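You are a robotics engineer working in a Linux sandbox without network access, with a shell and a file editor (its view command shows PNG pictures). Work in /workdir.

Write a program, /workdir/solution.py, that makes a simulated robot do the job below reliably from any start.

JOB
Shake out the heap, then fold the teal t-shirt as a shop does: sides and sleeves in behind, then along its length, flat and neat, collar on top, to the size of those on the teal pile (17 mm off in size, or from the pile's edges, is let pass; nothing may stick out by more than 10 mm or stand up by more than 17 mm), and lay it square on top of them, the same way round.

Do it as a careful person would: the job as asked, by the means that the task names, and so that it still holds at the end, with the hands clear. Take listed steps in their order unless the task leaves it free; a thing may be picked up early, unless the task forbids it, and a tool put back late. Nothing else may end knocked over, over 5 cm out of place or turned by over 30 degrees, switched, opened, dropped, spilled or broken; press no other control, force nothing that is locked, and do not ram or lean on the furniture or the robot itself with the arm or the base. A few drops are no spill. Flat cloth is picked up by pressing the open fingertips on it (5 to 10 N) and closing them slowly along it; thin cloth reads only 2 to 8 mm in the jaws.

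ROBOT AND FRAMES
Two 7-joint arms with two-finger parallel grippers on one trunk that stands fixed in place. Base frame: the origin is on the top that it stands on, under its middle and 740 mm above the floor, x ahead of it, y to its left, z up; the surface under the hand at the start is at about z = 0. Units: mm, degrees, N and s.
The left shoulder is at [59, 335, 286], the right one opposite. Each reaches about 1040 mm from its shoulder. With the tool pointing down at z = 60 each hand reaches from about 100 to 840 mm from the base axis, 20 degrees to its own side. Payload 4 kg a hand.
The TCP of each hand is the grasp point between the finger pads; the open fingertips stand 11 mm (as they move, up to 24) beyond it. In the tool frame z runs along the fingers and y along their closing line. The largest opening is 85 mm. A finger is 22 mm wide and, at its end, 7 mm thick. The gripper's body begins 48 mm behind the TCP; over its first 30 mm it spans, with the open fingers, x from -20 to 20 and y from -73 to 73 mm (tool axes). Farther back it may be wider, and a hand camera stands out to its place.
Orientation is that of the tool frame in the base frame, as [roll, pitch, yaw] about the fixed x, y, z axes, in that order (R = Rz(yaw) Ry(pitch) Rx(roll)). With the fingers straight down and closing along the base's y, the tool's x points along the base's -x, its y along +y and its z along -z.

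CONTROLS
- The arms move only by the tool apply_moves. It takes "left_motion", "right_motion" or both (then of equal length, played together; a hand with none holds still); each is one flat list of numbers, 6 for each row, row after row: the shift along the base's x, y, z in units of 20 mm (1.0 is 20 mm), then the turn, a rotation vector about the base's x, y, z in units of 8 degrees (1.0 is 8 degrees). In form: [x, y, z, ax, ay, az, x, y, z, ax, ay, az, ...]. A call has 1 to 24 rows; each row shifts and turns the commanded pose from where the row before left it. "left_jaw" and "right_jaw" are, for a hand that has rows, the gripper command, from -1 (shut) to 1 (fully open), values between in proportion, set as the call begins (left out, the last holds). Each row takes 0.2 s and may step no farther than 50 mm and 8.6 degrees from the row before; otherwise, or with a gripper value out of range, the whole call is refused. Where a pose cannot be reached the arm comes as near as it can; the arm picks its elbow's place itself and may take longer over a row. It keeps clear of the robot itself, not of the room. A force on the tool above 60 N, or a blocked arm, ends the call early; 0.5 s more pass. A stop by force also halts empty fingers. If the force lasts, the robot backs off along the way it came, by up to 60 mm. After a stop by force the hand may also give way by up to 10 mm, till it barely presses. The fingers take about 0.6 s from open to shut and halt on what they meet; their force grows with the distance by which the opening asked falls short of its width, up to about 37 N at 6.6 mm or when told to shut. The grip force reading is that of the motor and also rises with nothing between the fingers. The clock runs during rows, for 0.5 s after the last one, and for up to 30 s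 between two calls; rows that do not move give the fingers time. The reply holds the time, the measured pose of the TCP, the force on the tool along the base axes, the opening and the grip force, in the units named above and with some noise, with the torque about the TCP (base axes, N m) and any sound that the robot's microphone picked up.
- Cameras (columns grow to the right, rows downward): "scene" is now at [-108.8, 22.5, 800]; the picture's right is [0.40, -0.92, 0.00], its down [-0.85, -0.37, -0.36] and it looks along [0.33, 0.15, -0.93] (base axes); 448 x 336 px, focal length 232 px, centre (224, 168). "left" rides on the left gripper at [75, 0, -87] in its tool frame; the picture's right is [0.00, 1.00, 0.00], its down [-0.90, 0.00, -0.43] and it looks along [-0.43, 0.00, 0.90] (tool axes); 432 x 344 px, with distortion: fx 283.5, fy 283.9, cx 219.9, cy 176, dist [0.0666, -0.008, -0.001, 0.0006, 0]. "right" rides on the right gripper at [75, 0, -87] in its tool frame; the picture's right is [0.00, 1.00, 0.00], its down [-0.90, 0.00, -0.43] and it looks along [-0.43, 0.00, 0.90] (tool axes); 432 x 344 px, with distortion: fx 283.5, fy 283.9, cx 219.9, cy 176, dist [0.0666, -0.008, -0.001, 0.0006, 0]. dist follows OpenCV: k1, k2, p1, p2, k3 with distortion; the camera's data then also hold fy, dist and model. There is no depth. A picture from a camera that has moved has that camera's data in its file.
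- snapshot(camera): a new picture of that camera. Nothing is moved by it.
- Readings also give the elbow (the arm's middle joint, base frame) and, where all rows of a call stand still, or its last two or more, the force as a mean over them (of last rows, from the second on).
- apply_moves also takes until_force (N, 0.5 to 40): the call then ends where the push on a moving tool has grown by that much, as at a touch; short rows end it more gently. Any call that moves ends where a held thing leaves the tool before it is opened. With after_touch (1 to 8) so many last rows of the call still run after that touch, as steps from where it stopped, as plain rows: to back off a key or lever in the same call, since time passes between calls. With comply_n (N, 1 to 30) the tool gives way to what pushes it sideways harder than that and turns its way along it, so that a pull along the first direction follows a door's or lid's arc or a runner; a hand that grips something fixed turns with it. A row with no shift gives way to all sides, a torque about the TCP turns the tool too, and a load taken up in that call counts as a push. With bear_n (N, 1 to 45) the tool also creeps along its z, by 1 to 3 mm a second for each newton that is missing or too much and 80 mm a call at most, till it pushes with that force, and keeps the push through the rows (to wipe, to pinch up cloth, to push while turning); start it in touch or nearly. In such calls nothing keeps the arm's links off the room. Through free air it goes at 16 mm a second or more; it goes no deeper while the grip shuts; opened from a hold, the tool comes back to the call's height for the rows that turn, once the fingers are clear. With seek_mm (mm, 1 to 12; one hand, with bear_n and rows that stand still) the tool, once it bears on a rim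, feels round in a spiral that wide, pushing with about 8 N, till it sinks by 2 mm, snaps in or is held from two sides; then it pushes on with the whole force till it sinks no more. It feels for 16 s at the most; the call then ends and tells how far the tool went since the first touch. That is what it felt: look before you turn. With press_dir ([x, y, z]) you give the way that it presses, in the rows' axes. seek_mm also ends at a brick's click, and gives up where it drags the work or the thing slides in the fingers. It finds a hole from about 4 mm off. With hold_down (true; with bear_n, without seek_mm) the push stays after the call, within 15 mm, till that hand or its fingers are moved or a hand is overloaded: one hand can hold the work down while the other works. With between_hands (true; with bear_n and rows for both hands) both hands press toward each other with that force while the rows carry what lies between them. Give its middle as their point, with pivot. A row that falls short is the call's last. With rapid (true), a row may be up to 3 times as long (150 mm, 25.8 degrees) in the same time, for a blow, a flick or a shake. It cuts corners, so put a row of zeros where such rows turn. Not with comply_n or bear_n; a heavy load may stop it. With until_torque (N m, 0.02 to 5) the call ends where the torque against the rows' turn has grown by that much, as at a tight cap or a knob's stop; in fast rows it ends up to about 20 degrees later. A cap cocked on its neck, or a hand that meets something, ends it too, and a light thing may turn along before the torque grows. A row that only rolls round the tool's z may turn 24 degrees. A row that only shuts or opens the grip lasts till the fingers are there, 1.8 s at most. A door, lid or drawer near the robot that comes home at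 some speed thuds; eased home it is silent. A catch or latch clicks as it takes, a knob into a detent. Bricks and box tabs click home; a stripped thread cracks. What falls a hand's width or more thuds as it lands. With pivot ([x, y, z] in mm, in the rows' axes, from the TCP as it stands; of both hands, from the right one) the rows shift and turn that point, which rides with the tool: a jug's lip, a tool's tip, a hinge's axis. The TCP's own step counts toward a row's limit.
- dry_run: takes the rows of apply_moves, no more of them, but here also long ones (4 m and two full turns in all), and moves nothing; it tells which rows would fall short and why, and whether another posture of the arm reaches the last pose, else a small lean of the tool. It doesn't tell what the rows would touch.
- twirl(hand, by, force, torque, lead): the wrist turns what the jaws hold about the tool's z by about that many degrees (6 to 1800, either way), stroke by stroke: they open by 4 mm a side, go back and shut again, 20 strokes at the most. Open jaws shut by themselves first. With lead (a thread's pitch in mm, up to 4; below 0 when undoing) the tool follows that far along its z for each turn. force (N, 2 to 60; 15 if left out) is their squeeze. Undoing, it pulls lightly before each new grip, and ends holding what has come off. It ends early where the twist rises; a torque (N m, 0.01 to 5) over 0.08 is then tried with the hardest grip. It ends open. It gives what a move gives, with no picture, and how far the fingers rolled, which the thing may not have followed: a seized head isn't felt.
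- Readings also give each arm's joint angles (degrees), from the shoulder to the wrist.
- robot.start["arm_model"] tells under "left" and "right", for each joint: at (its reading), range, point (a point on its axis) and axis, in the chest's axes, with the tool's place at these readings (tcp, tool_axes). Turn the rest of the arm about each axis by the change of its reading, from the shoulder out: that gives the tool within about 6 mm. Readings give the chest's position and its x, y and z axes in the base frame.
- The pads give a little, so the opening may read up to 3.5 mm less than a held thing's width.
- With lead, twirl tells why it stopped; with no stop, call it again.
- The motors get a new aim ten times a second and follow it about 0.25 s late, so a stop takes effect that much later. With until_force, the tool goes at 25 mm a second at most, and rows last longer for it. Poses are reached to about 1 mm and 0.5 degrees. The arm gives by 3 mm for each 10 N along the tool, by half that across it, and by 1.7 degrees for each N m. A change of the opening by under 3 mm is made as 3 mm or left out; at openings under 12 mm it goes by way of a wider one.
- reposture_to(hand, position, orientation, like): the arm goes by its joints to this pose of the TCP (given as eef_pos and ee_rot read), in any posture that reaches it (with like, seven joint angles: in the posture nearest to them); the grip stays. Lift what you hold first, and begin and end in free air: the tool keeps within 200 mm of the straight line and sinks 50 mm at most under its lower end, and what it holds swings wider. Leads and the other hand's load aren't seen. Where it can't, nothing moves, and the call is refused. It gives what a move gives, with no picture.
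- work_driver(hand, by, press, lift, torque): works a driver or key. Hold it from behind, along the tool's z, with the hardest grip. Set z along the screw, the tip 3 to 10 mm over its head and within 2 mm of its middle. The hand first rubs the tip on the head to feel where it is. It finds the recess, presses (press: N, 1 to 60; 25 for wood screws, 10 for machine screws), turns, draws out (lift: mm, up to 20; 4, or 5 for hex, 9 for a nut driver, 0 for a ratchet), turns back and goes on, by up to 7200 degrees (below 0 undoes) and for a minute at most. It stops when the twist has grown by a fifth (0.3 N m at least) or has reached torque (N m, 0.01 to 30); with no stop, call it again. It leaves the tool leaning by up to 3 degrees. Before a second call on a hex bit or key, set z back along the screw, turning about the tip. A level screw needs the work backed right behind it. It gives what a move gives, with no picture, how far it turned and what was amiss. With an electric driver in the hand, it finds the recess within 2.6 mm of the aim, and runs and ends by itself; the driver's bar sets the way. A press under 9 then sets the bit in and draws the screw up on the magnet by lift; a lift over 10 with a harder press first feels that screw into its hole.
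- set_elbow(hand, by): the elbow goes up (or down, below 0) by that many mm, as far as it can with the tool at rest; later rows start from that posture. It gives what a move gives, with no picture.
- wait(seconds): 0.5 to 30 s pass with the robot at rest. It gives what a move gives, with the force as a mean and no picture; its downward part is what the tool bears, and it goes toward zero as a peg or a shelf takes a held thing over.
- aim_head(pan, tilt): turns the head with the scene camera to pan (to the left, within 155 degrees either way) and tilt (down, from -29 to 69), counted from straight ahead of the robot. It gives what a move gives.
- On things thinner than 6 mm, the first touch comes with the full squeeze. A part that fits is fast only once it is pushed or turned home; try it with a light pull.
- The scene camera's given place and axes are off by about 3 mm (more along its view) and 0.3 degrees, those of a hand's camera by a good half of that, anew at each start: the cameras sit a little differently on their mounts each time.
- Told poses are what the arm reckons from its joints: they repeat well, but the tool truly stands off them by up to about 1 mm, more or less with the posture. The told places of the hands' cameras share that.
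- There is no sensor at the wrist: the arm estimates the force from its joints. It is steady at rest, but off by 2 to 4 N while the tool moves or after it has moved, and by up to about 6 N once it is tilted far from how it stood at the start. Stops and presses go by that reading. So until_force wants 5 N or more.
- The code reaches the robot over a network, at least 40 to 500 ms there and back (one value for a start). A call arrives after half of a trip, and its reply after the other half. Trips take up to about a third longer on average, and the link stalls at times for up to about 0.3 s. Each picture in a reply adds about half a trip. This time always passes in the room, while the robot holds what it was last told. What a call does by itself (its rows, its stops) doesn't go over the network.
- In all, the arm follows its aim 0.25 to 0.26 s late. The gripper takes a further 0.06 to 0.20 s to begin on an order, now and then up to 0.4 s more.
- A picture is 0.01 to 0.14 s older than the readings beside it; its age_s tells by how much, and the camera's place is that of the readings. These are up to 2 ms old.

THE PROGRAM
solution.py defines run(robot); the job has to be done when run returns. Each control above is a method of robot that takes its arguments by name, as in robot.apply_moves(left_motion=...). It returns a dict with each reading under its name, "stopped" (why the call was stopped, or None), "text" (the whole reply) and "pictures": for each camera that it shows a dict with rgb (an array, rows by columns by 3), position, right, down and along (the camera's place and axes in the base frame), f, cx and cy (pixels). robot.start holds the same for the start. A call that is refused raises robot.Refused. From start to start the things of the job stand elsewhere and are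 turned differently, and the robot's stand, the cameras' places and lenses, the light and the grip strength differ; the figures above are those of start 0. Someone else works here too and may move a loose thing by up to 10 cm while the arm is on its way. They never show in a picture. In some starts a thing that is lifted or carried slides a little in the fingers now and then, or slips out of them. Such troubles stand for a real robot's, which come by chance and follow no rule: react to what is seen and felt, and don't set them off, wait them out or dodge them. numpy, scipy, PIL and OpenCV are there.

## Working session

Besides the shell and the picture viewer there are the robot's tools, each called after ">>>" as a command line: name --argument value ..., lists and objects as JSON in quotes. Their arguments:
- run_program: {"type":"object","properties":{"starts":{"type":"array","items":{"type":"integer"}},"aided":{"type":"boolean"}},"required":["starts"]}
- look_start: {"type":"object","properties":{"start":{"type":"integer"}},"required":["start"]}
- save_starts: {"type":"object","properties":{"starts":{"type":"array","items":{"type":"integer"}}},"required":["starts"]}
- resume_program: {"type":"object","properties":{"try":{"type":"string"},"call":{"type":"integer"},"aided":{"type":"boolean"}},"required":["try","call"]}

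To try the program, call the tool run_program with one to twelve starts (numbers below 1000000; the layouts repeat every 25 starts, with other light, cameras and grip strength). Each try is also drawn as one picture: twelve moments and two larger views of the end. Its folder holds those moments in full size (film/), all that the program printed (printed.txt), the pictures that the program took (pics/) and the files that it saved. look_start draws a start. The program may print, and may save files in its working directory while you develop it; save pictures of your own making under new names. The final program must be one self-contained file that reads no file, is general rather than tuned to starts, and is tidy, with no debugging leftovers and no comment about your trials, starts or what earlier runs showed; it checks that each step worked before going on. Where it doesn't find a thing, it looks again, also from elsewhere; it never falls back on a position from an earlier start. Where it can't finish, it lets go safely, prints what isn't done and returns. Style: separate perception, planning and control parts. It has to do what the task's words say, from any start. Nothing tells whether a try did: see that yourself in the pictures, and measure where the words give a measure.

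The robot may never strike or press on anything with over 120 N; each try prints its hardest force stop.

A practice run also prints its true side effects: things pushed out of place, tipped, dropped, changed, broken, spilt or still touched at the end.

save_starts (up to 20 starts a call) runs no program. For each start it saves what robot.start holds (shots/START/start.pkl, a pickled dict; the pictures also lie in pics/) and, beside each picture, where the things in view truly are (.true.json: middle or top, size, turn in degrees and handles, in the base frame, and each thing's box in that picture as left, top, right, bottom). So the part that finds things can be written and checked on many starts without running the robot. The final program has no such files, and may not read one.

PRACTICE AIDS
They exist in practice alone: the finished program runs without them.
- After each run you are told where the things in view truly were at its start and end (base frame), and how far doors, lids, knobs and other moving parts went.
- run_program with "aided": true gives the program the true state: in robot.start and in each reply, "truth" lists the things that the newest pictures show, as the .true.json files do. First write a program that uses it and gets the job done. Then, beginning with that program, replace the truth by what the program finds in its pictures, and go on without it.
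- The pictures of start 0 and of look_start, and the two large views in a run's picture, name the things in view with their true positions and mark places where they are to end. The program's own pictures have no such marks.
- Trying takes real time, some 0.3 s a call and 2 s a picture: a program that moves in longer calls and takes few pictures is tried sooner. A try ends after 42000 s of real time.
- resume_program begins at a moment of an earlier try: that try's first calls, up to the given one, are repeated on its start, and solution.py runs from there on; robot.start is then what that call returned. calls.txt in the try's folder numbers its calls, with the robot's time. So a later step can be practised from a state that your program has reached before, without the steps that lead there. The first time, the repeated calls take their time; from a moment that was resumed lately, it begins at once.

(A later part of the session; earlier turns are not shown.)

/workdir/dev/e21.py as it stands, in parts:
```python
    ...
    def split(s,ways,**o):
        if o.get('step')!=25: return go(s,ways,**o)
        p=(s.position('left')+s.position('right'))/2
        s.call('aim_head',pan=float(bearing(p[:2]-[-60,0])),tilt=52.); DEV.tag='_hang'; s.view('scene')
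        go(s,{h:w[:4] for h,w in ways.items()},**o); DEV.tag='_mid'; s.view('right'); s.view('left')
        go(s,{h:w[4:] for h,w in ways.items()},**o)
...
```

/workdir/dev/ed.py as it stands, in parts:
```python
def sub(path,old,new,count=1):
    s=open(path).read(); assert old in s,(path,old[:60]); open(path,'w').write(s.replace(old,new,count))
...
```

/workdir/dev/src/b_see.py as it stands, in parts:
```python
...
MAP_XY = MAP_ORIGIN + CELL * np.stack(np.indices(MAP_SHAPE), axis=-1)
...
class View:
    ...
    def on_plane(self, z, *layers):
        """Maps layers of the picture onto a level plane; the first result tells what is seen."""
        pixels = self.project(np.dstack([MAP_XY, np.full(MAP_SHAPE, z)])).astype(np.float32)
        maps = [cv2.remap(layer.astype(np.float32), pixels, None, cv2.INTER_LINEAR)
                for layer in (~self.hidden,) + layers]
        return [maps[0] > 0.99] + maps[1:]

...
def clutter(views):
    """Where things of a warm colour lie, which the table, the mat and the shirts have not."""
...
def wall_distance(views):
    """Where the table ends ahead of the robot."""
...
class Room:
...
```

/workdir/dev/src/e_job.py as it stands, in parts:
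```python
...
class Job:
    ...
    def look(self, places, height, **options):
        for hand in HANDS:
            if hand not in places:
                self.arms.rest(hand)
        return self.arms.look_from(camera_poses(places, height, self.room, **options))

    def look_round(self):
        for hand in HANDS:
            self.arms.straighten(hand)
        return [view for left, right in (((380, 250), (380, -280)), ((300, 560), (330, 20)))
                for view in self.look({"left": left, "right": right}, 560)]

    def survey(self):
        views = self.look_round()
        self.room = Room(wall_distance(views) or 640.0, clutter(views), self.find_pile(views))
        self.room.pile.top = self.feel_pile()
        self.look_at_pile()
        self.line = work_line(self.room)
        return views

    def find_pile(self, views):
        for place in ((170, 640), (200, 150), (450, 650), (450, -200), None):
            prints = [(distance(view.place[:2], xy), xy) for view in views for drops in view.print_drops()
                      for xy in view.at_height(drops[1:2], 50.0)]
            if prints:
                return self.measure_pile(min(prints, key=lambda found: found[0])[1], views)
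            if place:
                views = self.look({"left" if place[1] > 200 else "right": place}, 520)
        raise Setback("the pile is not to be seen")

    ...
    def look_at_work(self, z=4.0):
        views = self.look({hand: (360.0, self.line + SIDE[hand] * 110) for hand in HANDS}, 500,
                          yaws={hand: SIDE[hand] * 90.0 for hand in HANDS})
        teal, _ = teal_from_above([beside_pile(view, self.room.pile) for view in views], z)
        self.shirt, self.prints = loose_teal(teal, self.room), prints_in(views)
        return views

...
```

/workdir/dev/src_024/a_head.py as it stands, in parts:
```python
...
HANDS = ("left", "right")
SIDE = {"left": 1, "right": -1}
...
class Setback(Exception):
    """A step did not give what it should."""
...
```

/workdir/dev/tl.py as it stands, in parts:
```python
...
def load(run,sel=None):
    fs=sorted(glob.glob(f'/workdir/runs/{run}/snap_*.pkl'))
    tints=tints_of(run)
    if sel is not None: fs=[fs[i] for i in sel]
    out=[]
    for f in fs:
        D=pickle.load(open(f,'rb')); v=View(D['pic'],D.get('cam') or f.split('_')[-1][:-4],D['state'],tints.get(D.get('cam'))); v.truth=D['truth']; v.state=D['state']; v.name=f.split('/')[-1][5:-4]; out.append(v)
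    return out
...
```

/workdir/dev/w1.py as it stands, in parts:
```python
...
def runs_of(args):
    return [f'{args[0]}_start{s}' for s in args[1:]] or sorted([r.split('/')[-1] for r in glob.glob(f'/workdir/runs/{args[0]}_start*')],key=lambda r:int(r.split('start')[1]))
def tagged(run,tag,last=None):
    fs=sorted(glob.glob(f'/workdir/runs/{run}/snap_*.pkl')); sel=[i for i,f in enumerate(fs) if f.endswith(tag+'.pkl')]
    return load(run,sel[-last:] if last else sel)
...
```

```bash
cd /workdir; cat dev/src/c_plan.py
```

```text
# --------------------------------------------------------------------------
# Planning
# --------------------------------------------------------------------------

UPPER_ARM, FOREARM = 420.8, 314.4
LONGEST_REACH = 945.0
BITE = 16.0
WORK_X = 380.0
TAPER = 0.045
LEANS = np.array([v for v in itertools.product(np.arange(-63.0, 64.0, 3.0), repeat=2) if np.hypot(*v) <= 63])
TRUNK_RADIUS, BASE_RADIUS = 66.0, 61.0
BALL_RADII = np.array([11, 11, 20, 20, 30, 46, 48, 50, 54, 58, 54, 54, 58, 62, 60, 60], float)
HAND_BALLS = 10


def azimuth(hand, xy):
    way = np.asarray(xy)[..., :2] - SHOULDER[hand][:2]
    return np.degrees(np.arctan2(way[..., 1], way[..., 0]))


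def in_roll_range(hand, xy, yaw):
    """The same yaw, counted so that it lies within the range of the wrist's roll."""
    out = azimuth(hand, xy)
    return out + SIDE[hand] * ((SIDE[hand] * (yaw - out)) % 360.0)


def roll_room(hand, poses):
    """How far the yaw is from the ends of the wrist's roll."""
    return 180.0 - abs(SIDE[hand] * (poses[..., 3] - azimuth(hand, wrist_of(poses))) - 180.0)


def elbow_for(hand, wrist):
    """The elbow's highest place."""
    span = wrist - SHOULDER[hand]
    far = np.linalg.norm(span, axis=-1, keepdims=True)
    out = span / far
    along = (UPPER_ARM ** 2 - FOREARM ** 2 + far ** 2) / (2 * far)
    up = ([0.0, 0.0, 1.0] - out * out[..., 2:]) / np.sqrt(np.maximum(1 - out[..., 2:] ** 2, 1e-6))
    return SHOULDER[hand] + along * out + np.sqrt(np.maximum(UPPER_ARM ** 2 - along ** 2, 100.0)) * up


def upright_joints(hand, p):
    """The joint angles for a pose, with the elbow at its highest."""
    mirror = np.diag([1.0, SIDE[hand], 1.0])
    wrist = wrist_of(p)
    elbow = elbow_for(hand, wrist)
    turn = SIDE[hand] * azimuth(hand, wrist)
    out = np.r_[heading(azimuth(hand, wrist)), 0.0]
    upper, fore = [np.degrees(np.arctan2(link @ out, link[2])) for link in (elbow - SHOULDER[hand], wrist - elbow)]
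    forearm = Rotation.from_euler("ZY", [turn, fore], degrees=True)
    twist, bend, roll = (forearm.inv() * Rotation.from_matrix(mirror @ rotation_of(p).as_matrix() @ mirror)).as_euler("ZYZ", degrees=True)
    return np.array([-turn, upper, 0.0, fore - upper, twist, bend, wrap(roll + 180.0)])


def balls_of(hand, poses, opening):
    """The middles of the balls that stand for hand and arm in each of the poses."""
    tip, knuckle = opening / 2.0, opening / 2.0 + 22.0
    on_tool = np.array([[0, tip, 12], [0, -tip, 12], [0, knuckle, -45], [0, -knuckle, -45], [78, 0, -98],
                        [0, 0, -100], [0, 0, -150], [0, 0, -200], [0, 0, -255], [0, 0, -WRIST_TO_TCP]])
    on_hand = poses[:, None, :3] + np.einsum("nij,kj->nki", rotation_of(poses).as_matrix(), on_tool)
    wrist = on_hand[:, -1]
    elbow = elbow_for(hand, wrist)
    on_arm = [wrist + share * (elbow - wrist) for share in (0.25, 0.5, 0.75, 1.0)]
    on_arm += [elbow + share * (SHOULDER[hand] - elbow) for share in (0.25, 0.5)]
    return np.concatenate([on_hand, np.stack(on_arm, axis=1)], axis=1)


def strain(hand, poses, balls, room):
    """For each pose: by how much it is out of easy reach, or too near the wall, the posts or the pile."""
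    wrist, elbow = balls[:, HAND_BALLS - 1], balls[:, HAND_BALLS + 3]
    span = wrist - SHOULDER[hand]
    far = np.linalg.norm(span, axis=1)
    bend = np.degrees(np.arccos(np.clip(((wrist - elbow) * (poses[:, :3] - wrist)).sum(axis=1) / FOREARM / WRIST_TO_TCP, -1, 1)))
    faults = [255.0 - far, far - 714.0, bend - 108.0, 150.0 - np.hypot(span[:, 0], span[:, 1]), -60.0 - span[:, 0],
              16.0 - roll_room(hand, poses)]
    centres, radii = balls[:, :HAND_BALLS], BALL_RADII[:HAND_BALLS]
    posts = [(np.zeros(2), TRUNK_RADIUS), (SHOULDER[hand][:2], BASE_RADIUS), (SHOULDER[OTHER[hand]][:2], BASE_RADIUS + 13.0)]
    gaps = [np.linalg.norm(centres[..., :2] - middle, axis=-1) - radius for middle, radius in posts]
    if room:
        pile = room.pile
        local = abs(pile.local(centres[..., :2]))
        beyond = np.dstack([local - [pile.length / 2 + 8, pile.width / 2 + 10], centres[..., 2] - pile.top - 2])
        gaps += [room.wall - 6.0 - centres[..., 0], np.linalg.norm(np.maximum(beyond, 0.0), axis=-1)]
    faults.append(3.0 - np.min(np.array(gaps) - radii, axis=(0, 2)))
    return np.maximum(faults, 0.0).sum(axis=0)


def choose(choices, opening, room):
    """Takes for each hand, out of (poses, costs), the cheapest that fit together; also gives their strain."""
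    ranked = {}
    for hand, (poses, costs) in choices.items():
        balls = balls_of(hand, poses, opening)
        strains = strain(hand, poses, balls, room)
        order = np.argsort(costs + 100.0 * strains)[:240]
        ranked[hand] = (poses[order], costs[order], strains[order], balls[order].astype(np.float32))
    if len(ranked) == 1:
        return {hand: poses[0] for hand, (poses, *_) in ranked.items()}, ranked[hand][2][0]
    left, right = ranked["left"], ranked["right"]
    best = (np.inf, 0, 0, 0.0)
    for i, balls in enumerate(left[3]):
        if left[1][i] + 100.0 * left[2][i] + right[1].min() >= best[0]:
            break
        apart = np.linalg.norm(balls[:, None] - right[3][:, None], axis=-1) - BALL_RADII[:, None] - BALL_RADII
        strains = left[2][i] + right[2] + np.maximum(22.0 - apart.min(axis=(1, 2)), 0.0)
        costs = left[1][i] + right[1] + 100.0 * strains
        best = min(best, (costs.min(), i, int(costs.argmin()), strains[costs.argmin()]))
    return {"left": left[0][best[1]], "right": right[0][best[2]]}, best[3]


def reaching(wanted, room, opening=0.0, lever=np.zeros((2, 2))):
    """The poses at the wanted places, with as little change of lean and yaw as the arms need.

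    A hand that leans stands back by `lever` times the level part of its fingers' direction.
    """
    choices = {}
    for hand, p in wanted.items():
        poses = np.tile(p, (len(LEANS) + 1, 1))
        poses[1:, 4:] = LEANS
        poses[:, :2] -= (along_fingers(poses, 1.0)[:, :2] - p[:2]) @ lever
        out = azimuth(hand, wrist_of(poses))
        poses[:, 3] = out + SIDE[hand] * np.clip(SIDE[hand] * (p[3] - out), 24.0, 336.0)
        change = np.linalg.norm(poses[:, 4:] - p[4:], axis=1)
        choices[hand] = (poses, change + 0.02 * change ** 2 + 0.5 * abs(poses[:, 3] - p[3]))
    return choose(choices, opening, room)[0]


def ways_through(wanted, room, opening=0.0, **options):
    """`reaching` for every step of the wanted ways."""
    steps = [reaching(dict(zip(wanted, poses)), room, opening, **options) for poses in zip(*wanted.values())]
    return {hand: [step[hand] for step in steps] for hand in wanted}


def camera_poses(places, height, room, towards=None, yaws=None):
    """Poses with each hand's camera over its place and what it looks towards clear of the fingers."""
    choices = {}
    for hand, xy in places.items():
        aside = np.zeros(2) if towards is None else np.degrees(np.arctan(np.subtract(towards, xy) / height))
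        wanted = yaws[hand] if yaws else azimuth(hand, xy) + 180.0
        turns = np.arange(-180.0, 180.0, 10.0)
        poses = np.array([pose(xy, height, in_roll_range(hand, xy, wanted + turn),
                               heading(wanted + turn) * (CLEAR_VIEW - CAMERA_TILT) + aside) for turn in turns])
        poses[:, :3] -= rotation_of(poses).apply(CAMERA_ON_TOOL)
        choices[hand] = (poses, abs(turns) + 3.0 * np.maximum(50.0 - roll_room(hand, poses), 0.0))
    return reaching(choose(choices, WIDE_OPEN, room)[0], room, WIDE_OPEN)


def rest_pose(hand):
    return pose((340.0, SIDE[hand] * 520.0), 380.0, SIDE[hand] * 200.0)


@dataclass
class Pinch:
    """Where to pinch, along which line to close, and how much that line matters."""
    xy: np.ndarray
    closing: np.ndarray
    weight: float = 1.0
    z: float = 0.0
    yaw: float = None
    lean: tuple = (0.0, 0.0)


def pinch_poses(pinches, opening, room):
    """The poses in which the open fingertips just touch down for these pinches, and their strain."""
    choices = {}
    for hand, pinch in pinches.items():
        turn, tilt = [grid.ravel() for grid in np.meshgrid(np.arange(0.0, 360.0, 10.0), np.arange(-45.0, 46.0, 3.0))]
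        yaw = in_roll_range(hand, pinch.xy, turn + bearing(pinch.closing) + 90.0)
        ahead, tip, angle = heading(yaw).T, tip_length(opening), np.radians(tilt)
        back = tip * np.sin(angle) - 11.0 * np.cos(angle) * np.tanh(tilt / 10.0)
        poses = np.c_[pinch.xy - back[:, None] * ahead, pinch.z + tip * np.cos(angle) + 11.0 * abs(np.sin(angle)),
                      yaw, tilt[:, None] * ahead]
        off = np.linalg.norm(poses[:, 4:] - pinch.lean, axis=1)
        costs = off + 0.02 * off ** 2 + pinch.weight * abs(wrap(2 * turn)) / 2
        costs += 0.5 * np.maximum(45.0 - roll_room(hand, poses), 0.0)
        costs += 0.02 * abs(yaw - SIDE[hand] * 180.0) if pinch.yaw is None else 0.3 * abs(yaw - pinch.yaw)
        choices[hand] = (poses, costs)
    return choose(choices, opening, room)


def work_line(room):
    """The y along which the shirt can be spread, hem to the wall, clear of everything else."""
    taken = MAP_XY[room.clutter | room.pile.mask(10.0)]
    taken = taken[(taken[:, 0] > 90) & (taken[:, 0] < room.wall - 50)]
    half = np.where(taken[:, 0] < 320, 225.0, 180.0)
    lines = np.arange(-240.0, 241.0, 5.0)
    overlap = np.array([np.max(half - abs(taken[:, 1] - y)) for y in lines])
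    return float(lines[np.argmin(3.0 * np.maximum(overlap, 0.0) + abs(lines))])


def farthest_grips(shirt, room, lowest):
    """Two pinches just inside the outline, as far apart as the hands can have them, one of them on the part that hung lowest."""
    inner = outline_of(largest_part(grown(shirt, -22)))[::3]
    middle = inner.mean(axis=0)
    free = (np.linalg.norm(inner, axis=1) > 108) & ~room.pile.mask(32.0)[cells(inner)]
    fit = {hand: free & (np.linalg.norm(inner - SHOULDER[hand][:2], axis=1) > 95) for hand in HANDS}
    apart = inner[:, None] - inner[None]
    span, low = np.linalg.norm(apart, axis=-1), inner @ lowest
    score = span + 4.0 * (np.maximum.outer(low, low) - low.min())
    score *= np.outer(fit["left"], fit["right"]) * (apart[..., 1] > 0.2 * span) * (span > 90.0)
    while score.max() > 0.0:
        chosen = dict(zip(HANDS, np.unravel_index(np.argmax(score), score.shape)))
        pinches = {hand: Pinch(inner[i], inner[i] - middle, 0.15) for hand, i in chosen.items()}
        poses, strained = pinch_poses(pinches, HEAP_OPENING, room)
        if strained < 1.0:
            return poses
        near = {hand: np.linalg.norm(inner - inner[i], axis=1) < (10.0 if hand == "left" else 30.0) for hand, i in chosen.items()}
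        score *= ~np.outer(near["left"], near["right"])
    raise Setback("there is no place where both hands can take the shirt")


def hem_pinches(hem, swapped):
    """Pinches at the corners of the hem; with the hands swapped, the shirt comes to lie on its other face."""
    corners = dict(zip(HANDS, (hem.right, hem.left) if swapped else (hem.left, hem.right)))
    across = unit(corners["left"] - corners["right"])
    return {hand: Pinch(corner - 13.0 * hem.out - 16.0 * SIDE[hand] * across, hem.out,
                        yaw=SIDE[hand] * 270.0 + wrap(bearing(across) - 90.0)) for hand, corner in corners.items()}


@dataclass
class Lane:
    """A line over the table along which the hands go side by side, `half` either side of it."""
    middle: np.ndarray
    way: np.ndarray
    half: float
    yaws: dict

    def through(self, *points):
        """The wanted ways through these (distance from the middle, height)."""
        return {hand: [pose(self.middle + ahead * self.way + SIDE[hand] * self.half * left_of(unit(self.way)), z, yaw)
                       for ahead, z in points] for hand, yaw in self.yaws.items()}


def lane_for(poses, line, way):
    """The lane across the work line's middle for two hands that hold the shirt in these poses."""
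    across = poses["left"][:2] - poses["right"][:2]
    turn = wrap(bearing(left_of(way)) - bearing(across))
    return Lane(np.array([WORK_X, line]), np.array(way), np.linalg.norm(across) / 2 - 2.0,
                {hand: p[3] + turn for hand, p in poses.items()})


def side_crease(pile):
    """How far from the middle line a side is to be creased, for each s. The hem end is narrower, to stay hidden."""
    return np.poly1d([TAPER, pile.width / 2 + 3.0 - 330.0 * TAPER])


@dataclass
class Turnover:
    """One hand's part in a fold: it pinches a flap and takes it over an arch till its fingertips are at `tips`."""
    pinch: Pinch
    tips: np.ndarray
    height: float
    lean: np.ndarray

    def way_from(self, start):
        end = self.tips - leaning(self.lean).apply([0.0, 0.0, -tip_length(0.0)])
        way = []
        for angle in np.linspace(0.0, np.pi, 7):
            share = (1 - np.cos(angle)) / 2
            place = start[:3] + share * (end - start[:3]) + [0.0, 0.0, self.height * np.sin(angle)]
            way.append(pose(place, place[2], start[3], (1 - share) * start[4:] + share * self.lean))
        return way


def side_fold(flat, hand, crease):
    """The flaps' pinches, the places that they go to and the heights on the way, for the side next to this hand.

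    That hand takes the sleeve and the other the hem; `crease` tells for each s how far from the middle it is to run.
    """
    side = side_of(hand, flat.up)
    sleeve = flat.edge(side, flat.length - 150, flat.length - 50) * [1, side]
    body = np.median(flat.edge(side, 10.0, 40.0)[:, 1] * side)
    spots = {hand: sleeve[sleeve[:, 1] > sleeve[:, 1].max() - 8].mean(axis=0) - [0.0, 18.0],
             OTHER[hand]: (20.0, min(flat.half - 18.0, body - 8.0))}
    outward = side * left_of(flat.up)
    return {h: Turnover(Pinch(flat.point(s, side * t), outward), np.r_[flat.point(s, side * (2 * crease(s) + 36.0 - t)), 20.0],
                        0.8 * (t - crease(s) - 10.0), 50.0 * outward) for h, (s, t) in spots.items()}


def length_fold(strip, length):
    """The same for the fold that brings the hem to the shoulders and leaves this length."""
    first = 14.0
    last = 2 * (strip.length - length - 26.0) - first
    bent = np.mean(strip.chest())
    asides = {hand: (strip.half - 32.0) * side_of(hand, strip.up) for hand in HANDS}
    return {hand: Turnover(Pinch(strip.point(first, t), strip.up, yaw=SIDE[hand] * 270.0), np.r_[strip.point(last, t + bent), 24.0],
                           0.4 * (last - first), -12.0 * strip.up) for hand, t in asides.items()}


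def foot_pinches(folded, shirt, inset):
    """Two pinches through all layers, this far in from the fold at the folded shirt's foot."""
    pinches = {}
    for hand, yaw, lean in (("left", 270.0, (0.0, 0.0)), ("right", -90.0, (0.0, 15.0))):
        aside = side_of(hand, folded.up) * (folded.width / 2 - 24.0)
        foot = np.median([reach_in(shirt, folded.point(0.0, aside + t), -folded.up) for t in (-8.0, 0.0, 8.0)])
        pinches[hand] = Pinch(folded.point(inset - foot, aside), folded.up, 3.0, yaw=yaw, lean=lean)
    return pinches


def laying_ways(pile, length, bites, room):
    """The ways that draw a folded shirt, hanging by its foot, over the pile's collar edge and lay it down.

    `bites` tells for each hand where on the pile the cloth in its jaws is to come to lie.
    """
    hang = length - 37.0
    low = hang - 25.0
    steps = [(hang + 55.0, hang + 30.0), (hang + 55.0, low), (low, low)]
    steps += [(share * low, 20.0 + share * (low - 20.0)) for share in (0.66, 0.33, 0.0)]
    yaws = {"left": bearing(pile.up) + 270.0, "right": bearing(pile.up) - 90.0}
    wanted = {hand: [] for hand in HANDS}
    for ahead, above in steps:
        aside = 0.0
        while distance(pile.point(*bites["right"] + [ahead, aside]), SHOULDER["right"][:2]) > LONGEST_REACH and aside > -120.0:
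            aside -= 5.0
        for hand in HANDS:
            wanted[hand].append(pose(pile.point(*bites[hand] + [ahead, aside]), pile.top + 28.0 + above, yaws[hand]))
    return ways_through(wanted, room, lever=BITE * np.eye(2) + 28.0 * np.outer(pile.up, pile.up))


def squared(p, pile, off):
    """Where a hand that presses on the shirt on the pile has to go to turn its shoulders back about its foot."""
    foot = pile.point(-pile.length / 2, 0.0)
    turn = -(1.25 * off + 2.0 * np.sign(off)) / (pile.length / 2 + 58.0)
    return p + np.r_[turn * left_of(p[:2] - foot), 0.0, np.degrees(turn), 0.0, 0.0]


def swing(starts, ends, stride=110.0):
    """The wanted ways between two pairs of poses that keep the left hand well out from its shoulder.

    Close over the shoulder the arm would turn by its elbow, which then stands in the way of the other.
    """
    count = int(np.ceil(distance(starts["left"][:2], ends["left"][:2]) / stride))
    ways = {hand: [] for hand in HANDS}
    for share in np.arange(0.5, count) / count:
        poses = {hand: starts[hand] + share * (ends[hand] - starts[hand]) for hand in HANDS}
        ahead, aside = poses["left"][:2] - SHOULDER["left"][:2]
        out = max(np.sqrt(max(400.0 ** 2 - aside ** 2, 0.0)) - ahead, 0.0)
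        for hand in HANDS:
            ways[hand].append(shifted(poses[hand], (out, 0.0)))
    return ways
```

```bash
cd /workdir; cat dev/src/d_control.py; cat dev/build.sh
```

```text
# --------------------------------------------------------------------------
# Control
# --------------------------------------------------------------------------

OUT_OF_REACH = "out of reach"
SLIPPED = "left the tool"


class Arms:
    """Moves the hands through poses and keeps track of what was commanded."""

    def __init__(self, robot):
        self.robot = robot
        self.state = robot.start
        self.aim = {}
        self.jaws = {}
        self.tints = {}
        for hand in HANDS:
            self.adopt_measured(hand)

    def position(self, hand):
        return np.array(self.state[hand + "_eef_pos"], float)

    def force(self, hand):
        return np.array(self.state[hand + "_force"], float)

    def width(self, hand):
        return float(self.state[hand + "_grip_width"])

    def holds(self, hand):
        return self.jaws.get(hand) == 0.0 and self.width(hand) > 0.5

    def check_hold(self, hands):
        if not all(self.holds(hand) for hand in hands):
            raise Setback("the shirt has slipped out of a hand")

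    def adopt_measured(self, hand):
        turn = Rotation.from_euler("xyz", self.state[hand + "_ee_rot"], degrees=True)
        fingers = turn.apply([0.0, 0.0, 1.0])
        lean = unit(fingers[:2]) * np.degrees(np.arccos(np.clip(-fingers[2], -1, 1)))
        yaw = (leaning(lean).inv() * turn * FINGERS_DOWN.inv()).as_rotvec(degrees=True)[2]
        place = self.position(hand)
        roll = self.state[hand + "_joint angles"][6]
        near = azimuth(hand, place) + SIDE[hand] * (180.0 - roll)
        self.aim[hand] = pose(place, place[2], near + wrap(yaw - near), lean)

    def call(self, control, **arguments):
        reply = getattr(self.robot, control)(**arguments)
        if "left_eef_pos" in reply:
            self.state = reply
        return reply

    def sample(self, ways, step, turn):
        """Cuts the ways of both hands into rows that are played together."""
        ways = {hand: np.vstack([self.aim[hand], way]) for hand, way in ways.items()}
        counts = 1
        for way in ways.values():
            d = np.diff(way, axis=0)
            need = np.maximum(np.linalg.norm(d[:, :3], axis=1) / step,
                              (np.abs(d[:, 3]) + np.hypot(d[:, 4], d[:, 5])) / turn)
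            counts = np.maximum(counts, np.ceil(need - 1e-6).astype(int))
        return {hand: [way[0]] + [a + (b - a) * (i + 1) / n
                                  for a, b, n in zip(way, way[1:], counts) for i in range(n)]
                for hand, way in ways.items()}

    @staticmethod
    def rows(poses):
        flat = []
        for a, b in zip(poses, poses[1:]):
            turn = (rotation_of(b) * rotation_of(a).inv()).as_rotvec(degrees=True)
            flat += [float(v) for v in np.r_[(b - a)[:3] / 20.0, turn / 8.0]]
        return flat

    def move(self, ways, step=45.0, rapid=False, jaws=None, **options):
        """Plays the ways; returns None, or why they were not completed."""
        if rapid:
            options["rapid"] = True
        samples = self.sample(ways, step, 24.0 if rapid else 8.0)
        for hand, opening in (jaws or {}).items():
            options[hand + "_jaw"] = float(np.clip(2.0 * opening / WIDE_OPEN - 1.0, -1, 1))
            self.jaws[hand] = opening
        count = len(next(iter(samples.values()))) - 1
        for first in range(0, count, 24):
            part = {hand: poses[first:first + 25] for hand, poses in samples.items()}
            reply = self.call("apply_moves", **{h + "_motion": self.rows(p) for h, p in part.items()}, **options)
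            self.aim.update({hand: poses[-1].copy() for hand, poses in part.items()})
            trouble = reply["stopped"] or (OUT_OF_REACH if OUT_OF_REACH in reply["text"] else None)
            if trouble or "bear_n" in options:
                for hand in ways:
                    self.adopt_measured(hand)
            if trouble:
                return trouble
        return None

    def off(self, ways):
        """How far the hands are from each step of their ways."""
        return np.max([np.linalg.norm(np.array(way)[:, :3] - self.position(hand), axis=1) for hand, way in ways.items()], axis=0)

    def go(self, ways, holding=True, **options):
        """Like move, for ways that have to be completed; a pose on the way that is out of reach is passed over."""
        ways = {hand: np.atleast_2d(way) for hand, way in ways.items()}
        while True:
            trouble = self.move(ways, **options)
            if not trouble:
                return
            off = self.off(ways)
            passable = trouble == OUT_OF_REACH or (SLIPPED in trouble and not holding)
            if passable and off[-1] < 6.0:
                return
            if not passable or off.argmin() == len(off) - 1:
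                raise Setback(trouble)
            ways = {hand: way[off.argmin() + 1:] for hand, way in ways.items()}

    def straighten(self, hand):
        """Brings the elbow back to its highest place if it has wandered; for free air only."""
        p = self.aim[hand]
        joints = upright_joints(hand, p)
        if abs(joints - self.state[hand + "_joint angles"])[:3].max() > 14.0:
            try:
                self.call("reposture_to", hand=hand, position=p[:3].tolist(), like=joints.tolist(),
                          orientation=rotation_of(p).as_euler("xyz", degrees=True).tolist())
            except self.robot.Refused:
                return
            self.adopt_measured(hand)

    def travel(self, poses, opening=None):
        """Takes empty hands through free air; if they are held up, by way of their resting places."""
        jaws = None if opening is None else {hand: opening for hand in poses}
        if self.move(poses, step=110.0, rapid=True, jaws=jaws):
            self.rest_both()
            for hand, p in poses.items():
                self.move({hand: shifted(p, z=max(250.0 - p[2], 0.0))}, step=110.0, rapid=True)
                self.straighten(hand)
                self.go({hand: p})

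    def rest(self, hand):
        here = self.aim[hand]
        if distance(here[:3], rest_pose(hand)[:3]) < 5.0:
            return
        self.move({hand: [shifted(here, z=max(220.0 - here[2], 0.0)), rest_pose(hand)]}, step=110.0, rapid=True)
        self.straighten(hand)

    def rest_both(self):
        """The hand that reaches farther over to the other side goes first."""
        for hand in sorted(HANDS, key=lambda hand: SIDE[hand] * self.aim[hand][1]):
            self.rest(hand)

    def set_jaws(self, hands, opening, rise=0.6, rows=4):
        self.go({hand: [shifted(self.aim[hand], z=rise * (i + 1) / rows) for i in range(rows)] for hand in hands},
                holding=False, jaws={hand: opening for hand in hands})

    def view(self, camera):
        picture = self.call("snapshot", camera=camera)["pictures"][camera]
        view = View(picture, camera, self.state, self.tints.get(camera))
        self.tints[camera] = view.tint
        return view

    def look_from(self, poses):
        self.travel(poses, WIDE_OPEN)
        views = [self.view(hand) for hand in poses]
        for hand in poses:
            self.straighten(hand)
        return views

    def press(self, poses, force=9.0):
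        """Lowers the fingertips on to the cloth till they push with about this force."""
        self.go({hand: [shifted(p, z=40.0), shifted(p, z=9.0)] for hand, p in poses.items()}, holding=False)
        for _ in range(3):
            ways = {}
            for hand, p in poses.items():
                felt, height = self.force(hand)[2], self.aim[hand][2] - p[2]
                step = -8.5 if felt < 4.0 and height > 5.0 else (felt - force) * 0.3
                if abs(step) > 1.0 and height + step > -3.5:
                    ways[hand] = shifted(self.aim[hand], z=step)
            if not ways:
                break
            self.go(ways, holding=False)

    def feel(self, hand, p, depth, force=7.0):
        """Lowers the fingertips from this pose till they push with this force; tells how far they went."""
        self.go({hand: p}, holding=False)
        free = self.force(hand)[2]
        for down in np.arange(4.0, depth, 4.0):
            self.go({hand: shifted(p, z=-down)}, holding=False)
            if self.force(hand)[2] - free > force:
                return down
        return depth
#!/bin/bash
cd /workdir; if [ -n "$1" ]; then cat dev/src/*.py dev/hook.py "$@" > solution.py; else cat dev/src/*.py > solution.py; fi; python3 -c "import solution" && date
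```

```bash
cd /workdir; cat dev/hook.py; cat dev/e27.py; cat dev/v2.py | head -40; grep -h -i "wall\|^room" runs/027_start150/log.txt | head
```

```text
# ---- development hooks ----
import os, sys, time, pickle, traceback
def which(): return int(os.getcwd().split('start')[-1].split('_')[0])
class DEV: n=0; shots=0; truth=[]; tee=None; log=None; pile=None; tag=''; after=''; count={}
def log(*a):
    if DEV.log is None: DEV.log=open('log.txt','a',buffering=1)
    print(*[np.round(x,1).tolist() if isinstance(x,np.ndarray) else round(float(x),2) if isinstance(x,float) else x for x in a],file=DEV.log)
_call=Arms.call
T0=time.time(); CAP=1e9
def _logged(s,name,**k):
    if time.time()-T0>CAP: raise TimeoutError('cap')
    t=time.time(); rep=_call(s,name,**k); DEV.n+=1; L=s.state
    if rep.get('truth'):
        DEV.truth=rep['truth']
        for q in DEV.truth:
            if q['name']=='teal t-shirt': DEV.tee=q
    if name=='snapshot':
        cam=k['camera']
        pickle.dump({'pic':rep['pictures'][cam],'cam':cam,'truth':rep.get('truth'),'state':{a:v for a,v in L.items() if a not in('pictures','text')}},open(f'snap_{DEV.shots:03d}_{cam}{DEV.tag}.pkl','wb'))
        q=DEV.tee if rep.get('truth') else None
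        log(f'   [{DEV.n}] snap{DEV.shots}',cam,DEV.tag,*([] if not q else [np.array(q['own_corners']+[q['neck']]).astype(int).tolist(),'top',q['top_z'],'open',q['lies_open']])); DEV.shots+=1
    elif name=='dry_run':
        if 'short' in rep['text']: log(f'   [{DEV.n}] dry',rep['text'][:170])
    else:
        f=lambda h:f"{np.round(L[h+'_eef_pos']).astype(int).tolist()} F{np.round(L[h+'_force']).astype(int).tolist()} w{L[h+'_grip_width']} q{[int(L[h+'_joint angles'][i]) for i in (0,1,2,6)]}"
        extra=[l[:200] for l in rep.get('text','').split('\n') if not l.startswith(('time','left_','right_','chest','head','left joints','right joints','pictures'))]
        log(f"[{DEV.n}] t={L['time']:.1f} r={time.time()-t:.0f} L{f('left')} | R{f('right')}",*([] if name=='apply_moves' else [name]),*(['  !',extra] if extra else []))
    return rep
Arms.call=_logged
def spy(owner,name,before=None,after=None):
    f=getattr(owner,name) if owner else globals()[name]
    def g(*a,**k):
        if before: before(*a,**k)
        try: r=f(*a,**k)
        except Setback as e: log('SETBACK in',name,':',str(e)); raise
        if after: after(r,*a,**k)
        return r
    setattr(owner,name,g) if owner else globals().__setitem__(name,g)
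def tagged(t): return lambda *a,**k: setattr(DEV,'tag',t(*a) if callable(t) else t)
def then(t): return lambda *a,**k: setattr(DEV,'after',t(*a) if callable(t) else t)
obl=lambda p:(p.middle,round(bearing(p.up),1),float(p.width),float(p.length),float(p.top))
spy(Job,'survey',None,lambda r,j:log('pile',*obl(j.room.pile),'wall',j.room.wall,'line',j.line))
spy(Job,'find_heap',tagged('_heap'))
spy(Job,'look_at_work',tagged(lambda *a:DEV.after))
spy(Job,'look_at_pile',tagged('_pile'),lambda r,j:log('pile2',*obl(j.room.pile)))
spy(Job,'pinch',tagged('_hover'),lambda r,j,poses,*a,**k:log('pinched',*poses.values(),[j.arms.width(h) for h in poses]))
spy(Job,'open_heap',lambda j,l:log('OPEN',l.hands),then('_lay1'))
spy(Job,'spread_by_hem',lambda j,l:log('HEM'),then('_lay2'))
spy(Job,'draw_taut',None,lambda r,j,lane,*a:log('span',2*lane.half,2*r.half))
spy(Job,'fold_side',None,then(lambda r,j,f,h,c:'_side1' if h=='left' else '_side2'))
spy(None,'length_fold',lambda s,l:log('strip',s.hem,bearing(s.up),s.length,s.half),then('_fold'))
spy(Job,'pat',None,lambda *a,**k:setattr(DEV,'after',{'_side2':'_sidepat','_fold':'_foldpat'}.get(DEV.after,DEV.after)))
spy(Job,'finish',tagged('_pat')); spy(Job,'pat',None,lambda *a,**k:DEV.tag in('_pat','_slid') and setattr(DEV,'tag','_end'))
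spy(Job,'let_go',lambda j:log('LETGO'))
spy(Job,'check',lambda j,off,allowed,what:log('check',what,float(off)))
spy(None,'flat_in',None,lambda f,s:log('flat',*([f.hem,bearing(f.up),f.length,f.half] if f else ['no',area_of(s)])))
spy(None,'hem_in',None,lambda h,*a:log('hem',*([int(distance(h.left,h.right)),int(bearing(h.out))]+['up']*bool(h.front_up) if h else ['no'])))
spy(None,'roughness_in',None,lambda r,*a:log('rough',1000*r))
spy(Job,'take_off_pile',lambda j:log('TAKEOFF'),then('_lay0'))
spy(Job,'shake_by_one_end',lambda j,h:log('BYONE',h))
spy(None,'folded_in',None,lambda o,*a:log('folded',*obl(o)))
spy(None,'pile_in',None,lambda o,*a:log('onpile',*obl(o)))
spy(None,'has_moved',None,lambda r,*a:r and log('MOVED'))
spy(None,'laying_ways',None,lambda r,p,l,b,room:log('laying',*b.values(),*[w[-1] for w in r.values()]))
spy(None,'misfit',None,lambda r,*a:log('misfit',*r))
spy(Job,'slide',None,tagged('_slid'))
spy(Job,'look_round',lambda j:j.room and setattr(DEV,'tag','_round'))
spy(Job,'turn_over'); spy(Job,'feel_pile',None,lambda r,j:log('top',float(r)))
spy(Job,'spread')
spy(Arms,'feel',None,lambda r,*a,**k:log('felt',float(r)))
_run=run
def run(robot):
    try: (main if 'main' in globals() else _run)(robot)
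    except TimeoutError: log('CAP'); print('cap')
    except Exception: log(traceback.format_exc()); print('failed',traceback.format_exc()[-100:])
CAP=3.0*3600
exec(open('/workdir/dev/tl.py').read())
import re
def room_of(run):
    L=open(f'/workdir/runs/{run}/log.txt').read(); line=float(re.search(r'line (\S+)',L).group(1))
    m=re.search(r'pile \[(.*?), (.*?)\] (\S+) (\S+) (\S+) (\S+)',L); g=[float(x) for x in m.groups()]
    return Room(648,None,Oblong(np.array(g[:2]),heading(g[2]),g[3],g[4],g[5])),line,L
pile [258.2, 288.5] 17.8 179.5 219.0 56.47 wall 642.0 line -70.0
```

```bash
cd /workdir; grep -h -o "wall [0-9.]*" runs/02[1-7]_start*/log.txt | sort | uniq -c; cat > /tmp/wl.py <<'EOF'
exec(open('/workdir/dev/w1.py').read().split("if __name__")[0])
for no in ('027','026','024'):
  for run in runs_of([no]):
    vs=load(run,[0,1,2,3])
    out=[]
    for view in vs:
        seen, blue = view.on_plane(0.0, view.blue)
        wall = seen & (blue < 0.88) & (blue > 0.62) & (abs(MAP_XY[..., 1]) < 400)
        step = ndimage.correlate1d(np.where(wall, 1.0, -1.0 * (seen & (blue > 0.88))), [-1] * 12 + [1] * 12, axis=0)
        step[MAP_XY[..., 0] < 520] = 0
        f=MAP_XY[step.argmax(axis=0), 0, 0][step.max(axis=0) >= 20]
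        out.append((len(f),int(np.median(f)) if len(f) else None))
    print(run,wall_distance(vs),out)
EOF
python3 /tmp/wl.py
```

```text
      7 wall 642.0
     14 wall 644.0
     15 wall 646.0
     17 wall 648.0
      8 wall 650.0
      3 wall 652.0
027_start150 642.0 [(0, None), (0, None), (11, 642), (125, 642)]
027_start151 644.0 [(0, None), (0, None), (5, 646), (125, 644)]
027_start152 648.0 [(0, None), (0, None), (7, 646), (116, 648)]
027_start153 650.0 [(0, None), (14, 562), (7, 648), (116, 650)]
027_start154 644.0 [(0, None), (0, None), (13, 642), (122, 644)]
027_start156 642.0 [(0, None), (0, None), (10, 644), (128, 642)]
027_start157 648.0 [(0, None), (0, None), (6, 650), (117, 648)]
027_start159 646.0 [(0, None), (0, None), (10, 646), (120, 646)]
027_start160 648.0 [(0, None), (0, None), (13, 642), (117, 648)]
027_start161 648.0 [(0, None), (0, None), (9, 644), (118, 648)]
027_start163 648.0 [(0, None), (0, None), (13, 642), (119, 648)]
027_start164 646.0 [(0, None), (12, 550), (5, 652), (118, 646)]
026_start125 646.0 [(0, None), (0, None), (8, 648), (116, 646)]
026_start126 644.0 [(0, None), (0, None), (8, 646), (125, 644)]
026_start127 646.0 [(0, None), (0, None), (9, 648), (126, 646)]
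026_start128 646.0 [(0, None), (13, 550), (4, 650), (119, 646)]
026_start130 644.0 [(0, None), (0, None), (7, 646), (121, 644)]
026_start131 648.0 [(0, None), (0, None), (9, 648), (118, 648)]
026_start132 644.0 [(0, None), (0, None), (7, 646), (118, 644)]
026_start135 648.0 [(0, None), (0, None), (11, 644), (118, 648)]
026_start136 648.0 [(0, None), (0, None), (8, 646), (116, 648)]
026_start137 646.0 [(0, None), (0, None), (7, 646), (120, 646)]
026_start138 642.0 [(0, None), (0, None), (9, 650), (125, 642)]
026_start139 646.0 [(0, None), (12, 550), (9, 646), (124, 646)]
024_start100 646.0 [(0, None), (0, None), (9, 646), (127, 646)]
024_start102 650.0 [(0, None), (0, None), (11, 646), (117, 650)]
024_start103 648.0 [(0, None), (12, 553), (13, 644), (121, 648)]
024_start104 646.0 [(0, None), (0, None), (15, 640), (122, 646)]
024_start105 642.0 [(0, None), (0, None), (9, 644), (122, 642)]
024_start106 644.0 [(0, None), (0, None), (4, 648), (117, 644)]
024_start107 648.0 [(0, None), (0, None), (9, 652), (116, 648)]
024_start108 644.0 [(0, None), (0, None), (8, 648), (125, 644)]
024_start109 644.0 [(0, None), (0, None), (9, 648), (120, 644)]
024_start110 648.0 [(0, None), (0, None), (9, 648), (113, 648)]
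024_start113 650.0 [(0, None), (0, None), (11, 648), (118, 650)]
024_start114 648.0 [(0, None), (11, 552), (9, 650), (114, 648)]
```

```bash
cd /workdir; cp -r dev/src dev/src_027; cat > /tmp/p.py <<'EOF'
exec(open('/workdir/dev/ed.py').read())
sub(E,'''    def survey(self):
        views = self.look_round()
        self.room = Room(wall_distance(views) or 640.0, clutter(views), self.find_pile(views))
''','''    def look_down_on(self, line):
        return self.look({hand: (360.0, line + SIDE[hand] * 110) for hand in HANDS}, 500,
                         yaws={hand: SIDE[hand] * 90.0 for hand in HANDS})

    def survey(self):
        views = self.look_round()
        self.room = Room(self.find_wall(views), clutter(views), self.find_pile(views))
''')
sub(E,'''    def find_pile(self, views):
''','''    def find_wall(self, views):
        wall = wall_distance(views) or wall_distance(self.look_down_on(0.0)) or wall_distance(self.look_down_on(-140.0))
        if not wall:
            raise Setback("the far end of the table is not to be seen")
        return wall

    def find_pile(self, views):
''')
sub(E,'''        views = self.look({hand: (360.0, self.line + SIDE[hand] * 110) for hand in HANDS}, 500,
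                          yaws={hand: SIDE[hand] * 90.0 for hand in HANDS})
        teal, _''','''        views = self.look_down_on(self.line)
        teal, _''')
EOF
python3 /tmp/p.py; diff dev/src_027/e_job.py dev/src/e_job.py; dev/build.sh dev/e27.py; cat > /tmp/wl.py <<'EOF'
exec(open('/workdir/dev/w1.py').read().split("if __name__")[0])
for no in ('027',):
  for run in runs_of([no]):
    print(run,wall_distance(load(run,[0,1,2,3])),wall_distance(tagged(run,'_lay1')[:2]),wall_distance(tagged(run,'_fold')[:2]))
EOF
python3 /tmp/wl.py; python3 dev/mock.py 027_start157 | cut -c1-120 | tail -8
```

```text
79a80,83
>     def look_down_on(self, line):
>         return self.look({hand: (360.0, line + SIDE[hand] * 110) for hand in HANDS}, 500,
>                          yaws={hand: SIDE[hand] * 90.0 for hand in HANDS})
> 
82c86
<         self.room = Room(wall_distance(views) or 640.0, clutter(views), self.find_pile(views))
---
>         self.room = Room(self.find_wall(views), clutter(views), self.find_pile(views))
87a92,97
>     def find_wall(self, views):
>         wall = wall_distance(views) or wall_distance(self.look_down_on(0.0)) or wall_distance(self.look_down_on(-140.0))
>         if not wall:
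>             raise Setback("the far end of the table is not to be seen")
>         return wall
> 
143,144c153
<         views = self.look({hand: (360.0, self.line + SIDE[hand] * 110) for hand in HANDS}, 500,
<                           yaws={hand: SIDE[hand] * 90.0 for hand in HANDS})
---
>         views = self.look_down_on(self.line)
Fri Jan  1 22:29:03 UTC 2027
027_start150 642.0 644.0 644.0
027_start151 644.0 644.0 646.0
027_start152 648.0 644.0 646.0
027_start153 650.0 650.0 648.0
027_start154 644.0 646.0 646.0
027_start156 642.0 646.0 648.0
027_start157 648.0 644.0 644.0
027_start159 646.0 646.0 646.0
027_start160 648.0 645.0 646.0
027_start161 648.0 645.0 646.0
027_start163 648.0 644.0 644.0
027_start164 646.0 648.0 647.0
pinched [383.3, -96.6, 21.2, 268.4, -0.1, -3.0] [385.6, -225.6, 23.2, -91.6, 0.6, 21.0] [5.0, 5.0]
misfit -3.5 0.0
felt 28.0
misfit -2.0 0.0
check it lies aside -2.0
check it hangs over 11.16
check a lower layer shows 0.0
```

```bash
cd /workdir; dev/build.sh; wc -l solution.py; python3 -m pyflakes solution.py 2>&1 | head; grep -n -i "truth\|pickle\|open(\|debug\|DEV\b\|trial\|start [0-9]" solution.py; python3 - <<'EOF'
import ast,re
src=open('/workdir/solution.py').read(); t=ast.parse(src)
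names=[n.name for n in ast.walk(t) if isinstance(n,(ast.FunctionDef,ast.ClassDef))]+[x.id for n in t.body if isinstance(n,ast.Assign) for tt in n.targets for x in ast.walk(tt) if isinstance(x,ast.Name)]
print('unused:',[n for n in names if len(re.findall(r'\b'+n+r'\b',src))<2])
print('longest line',max(map(len,src.split('\n'))))
EOF
cp solution.py dev/clean_028.py; md5sum solution.py
```

```text
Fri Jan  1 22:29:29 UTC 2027
1614 solution.py
python3.13: No module named pyflakes
unused: []
longest line 138
452e53323f1d5d57ec589f5693848f7f  solution.py
```

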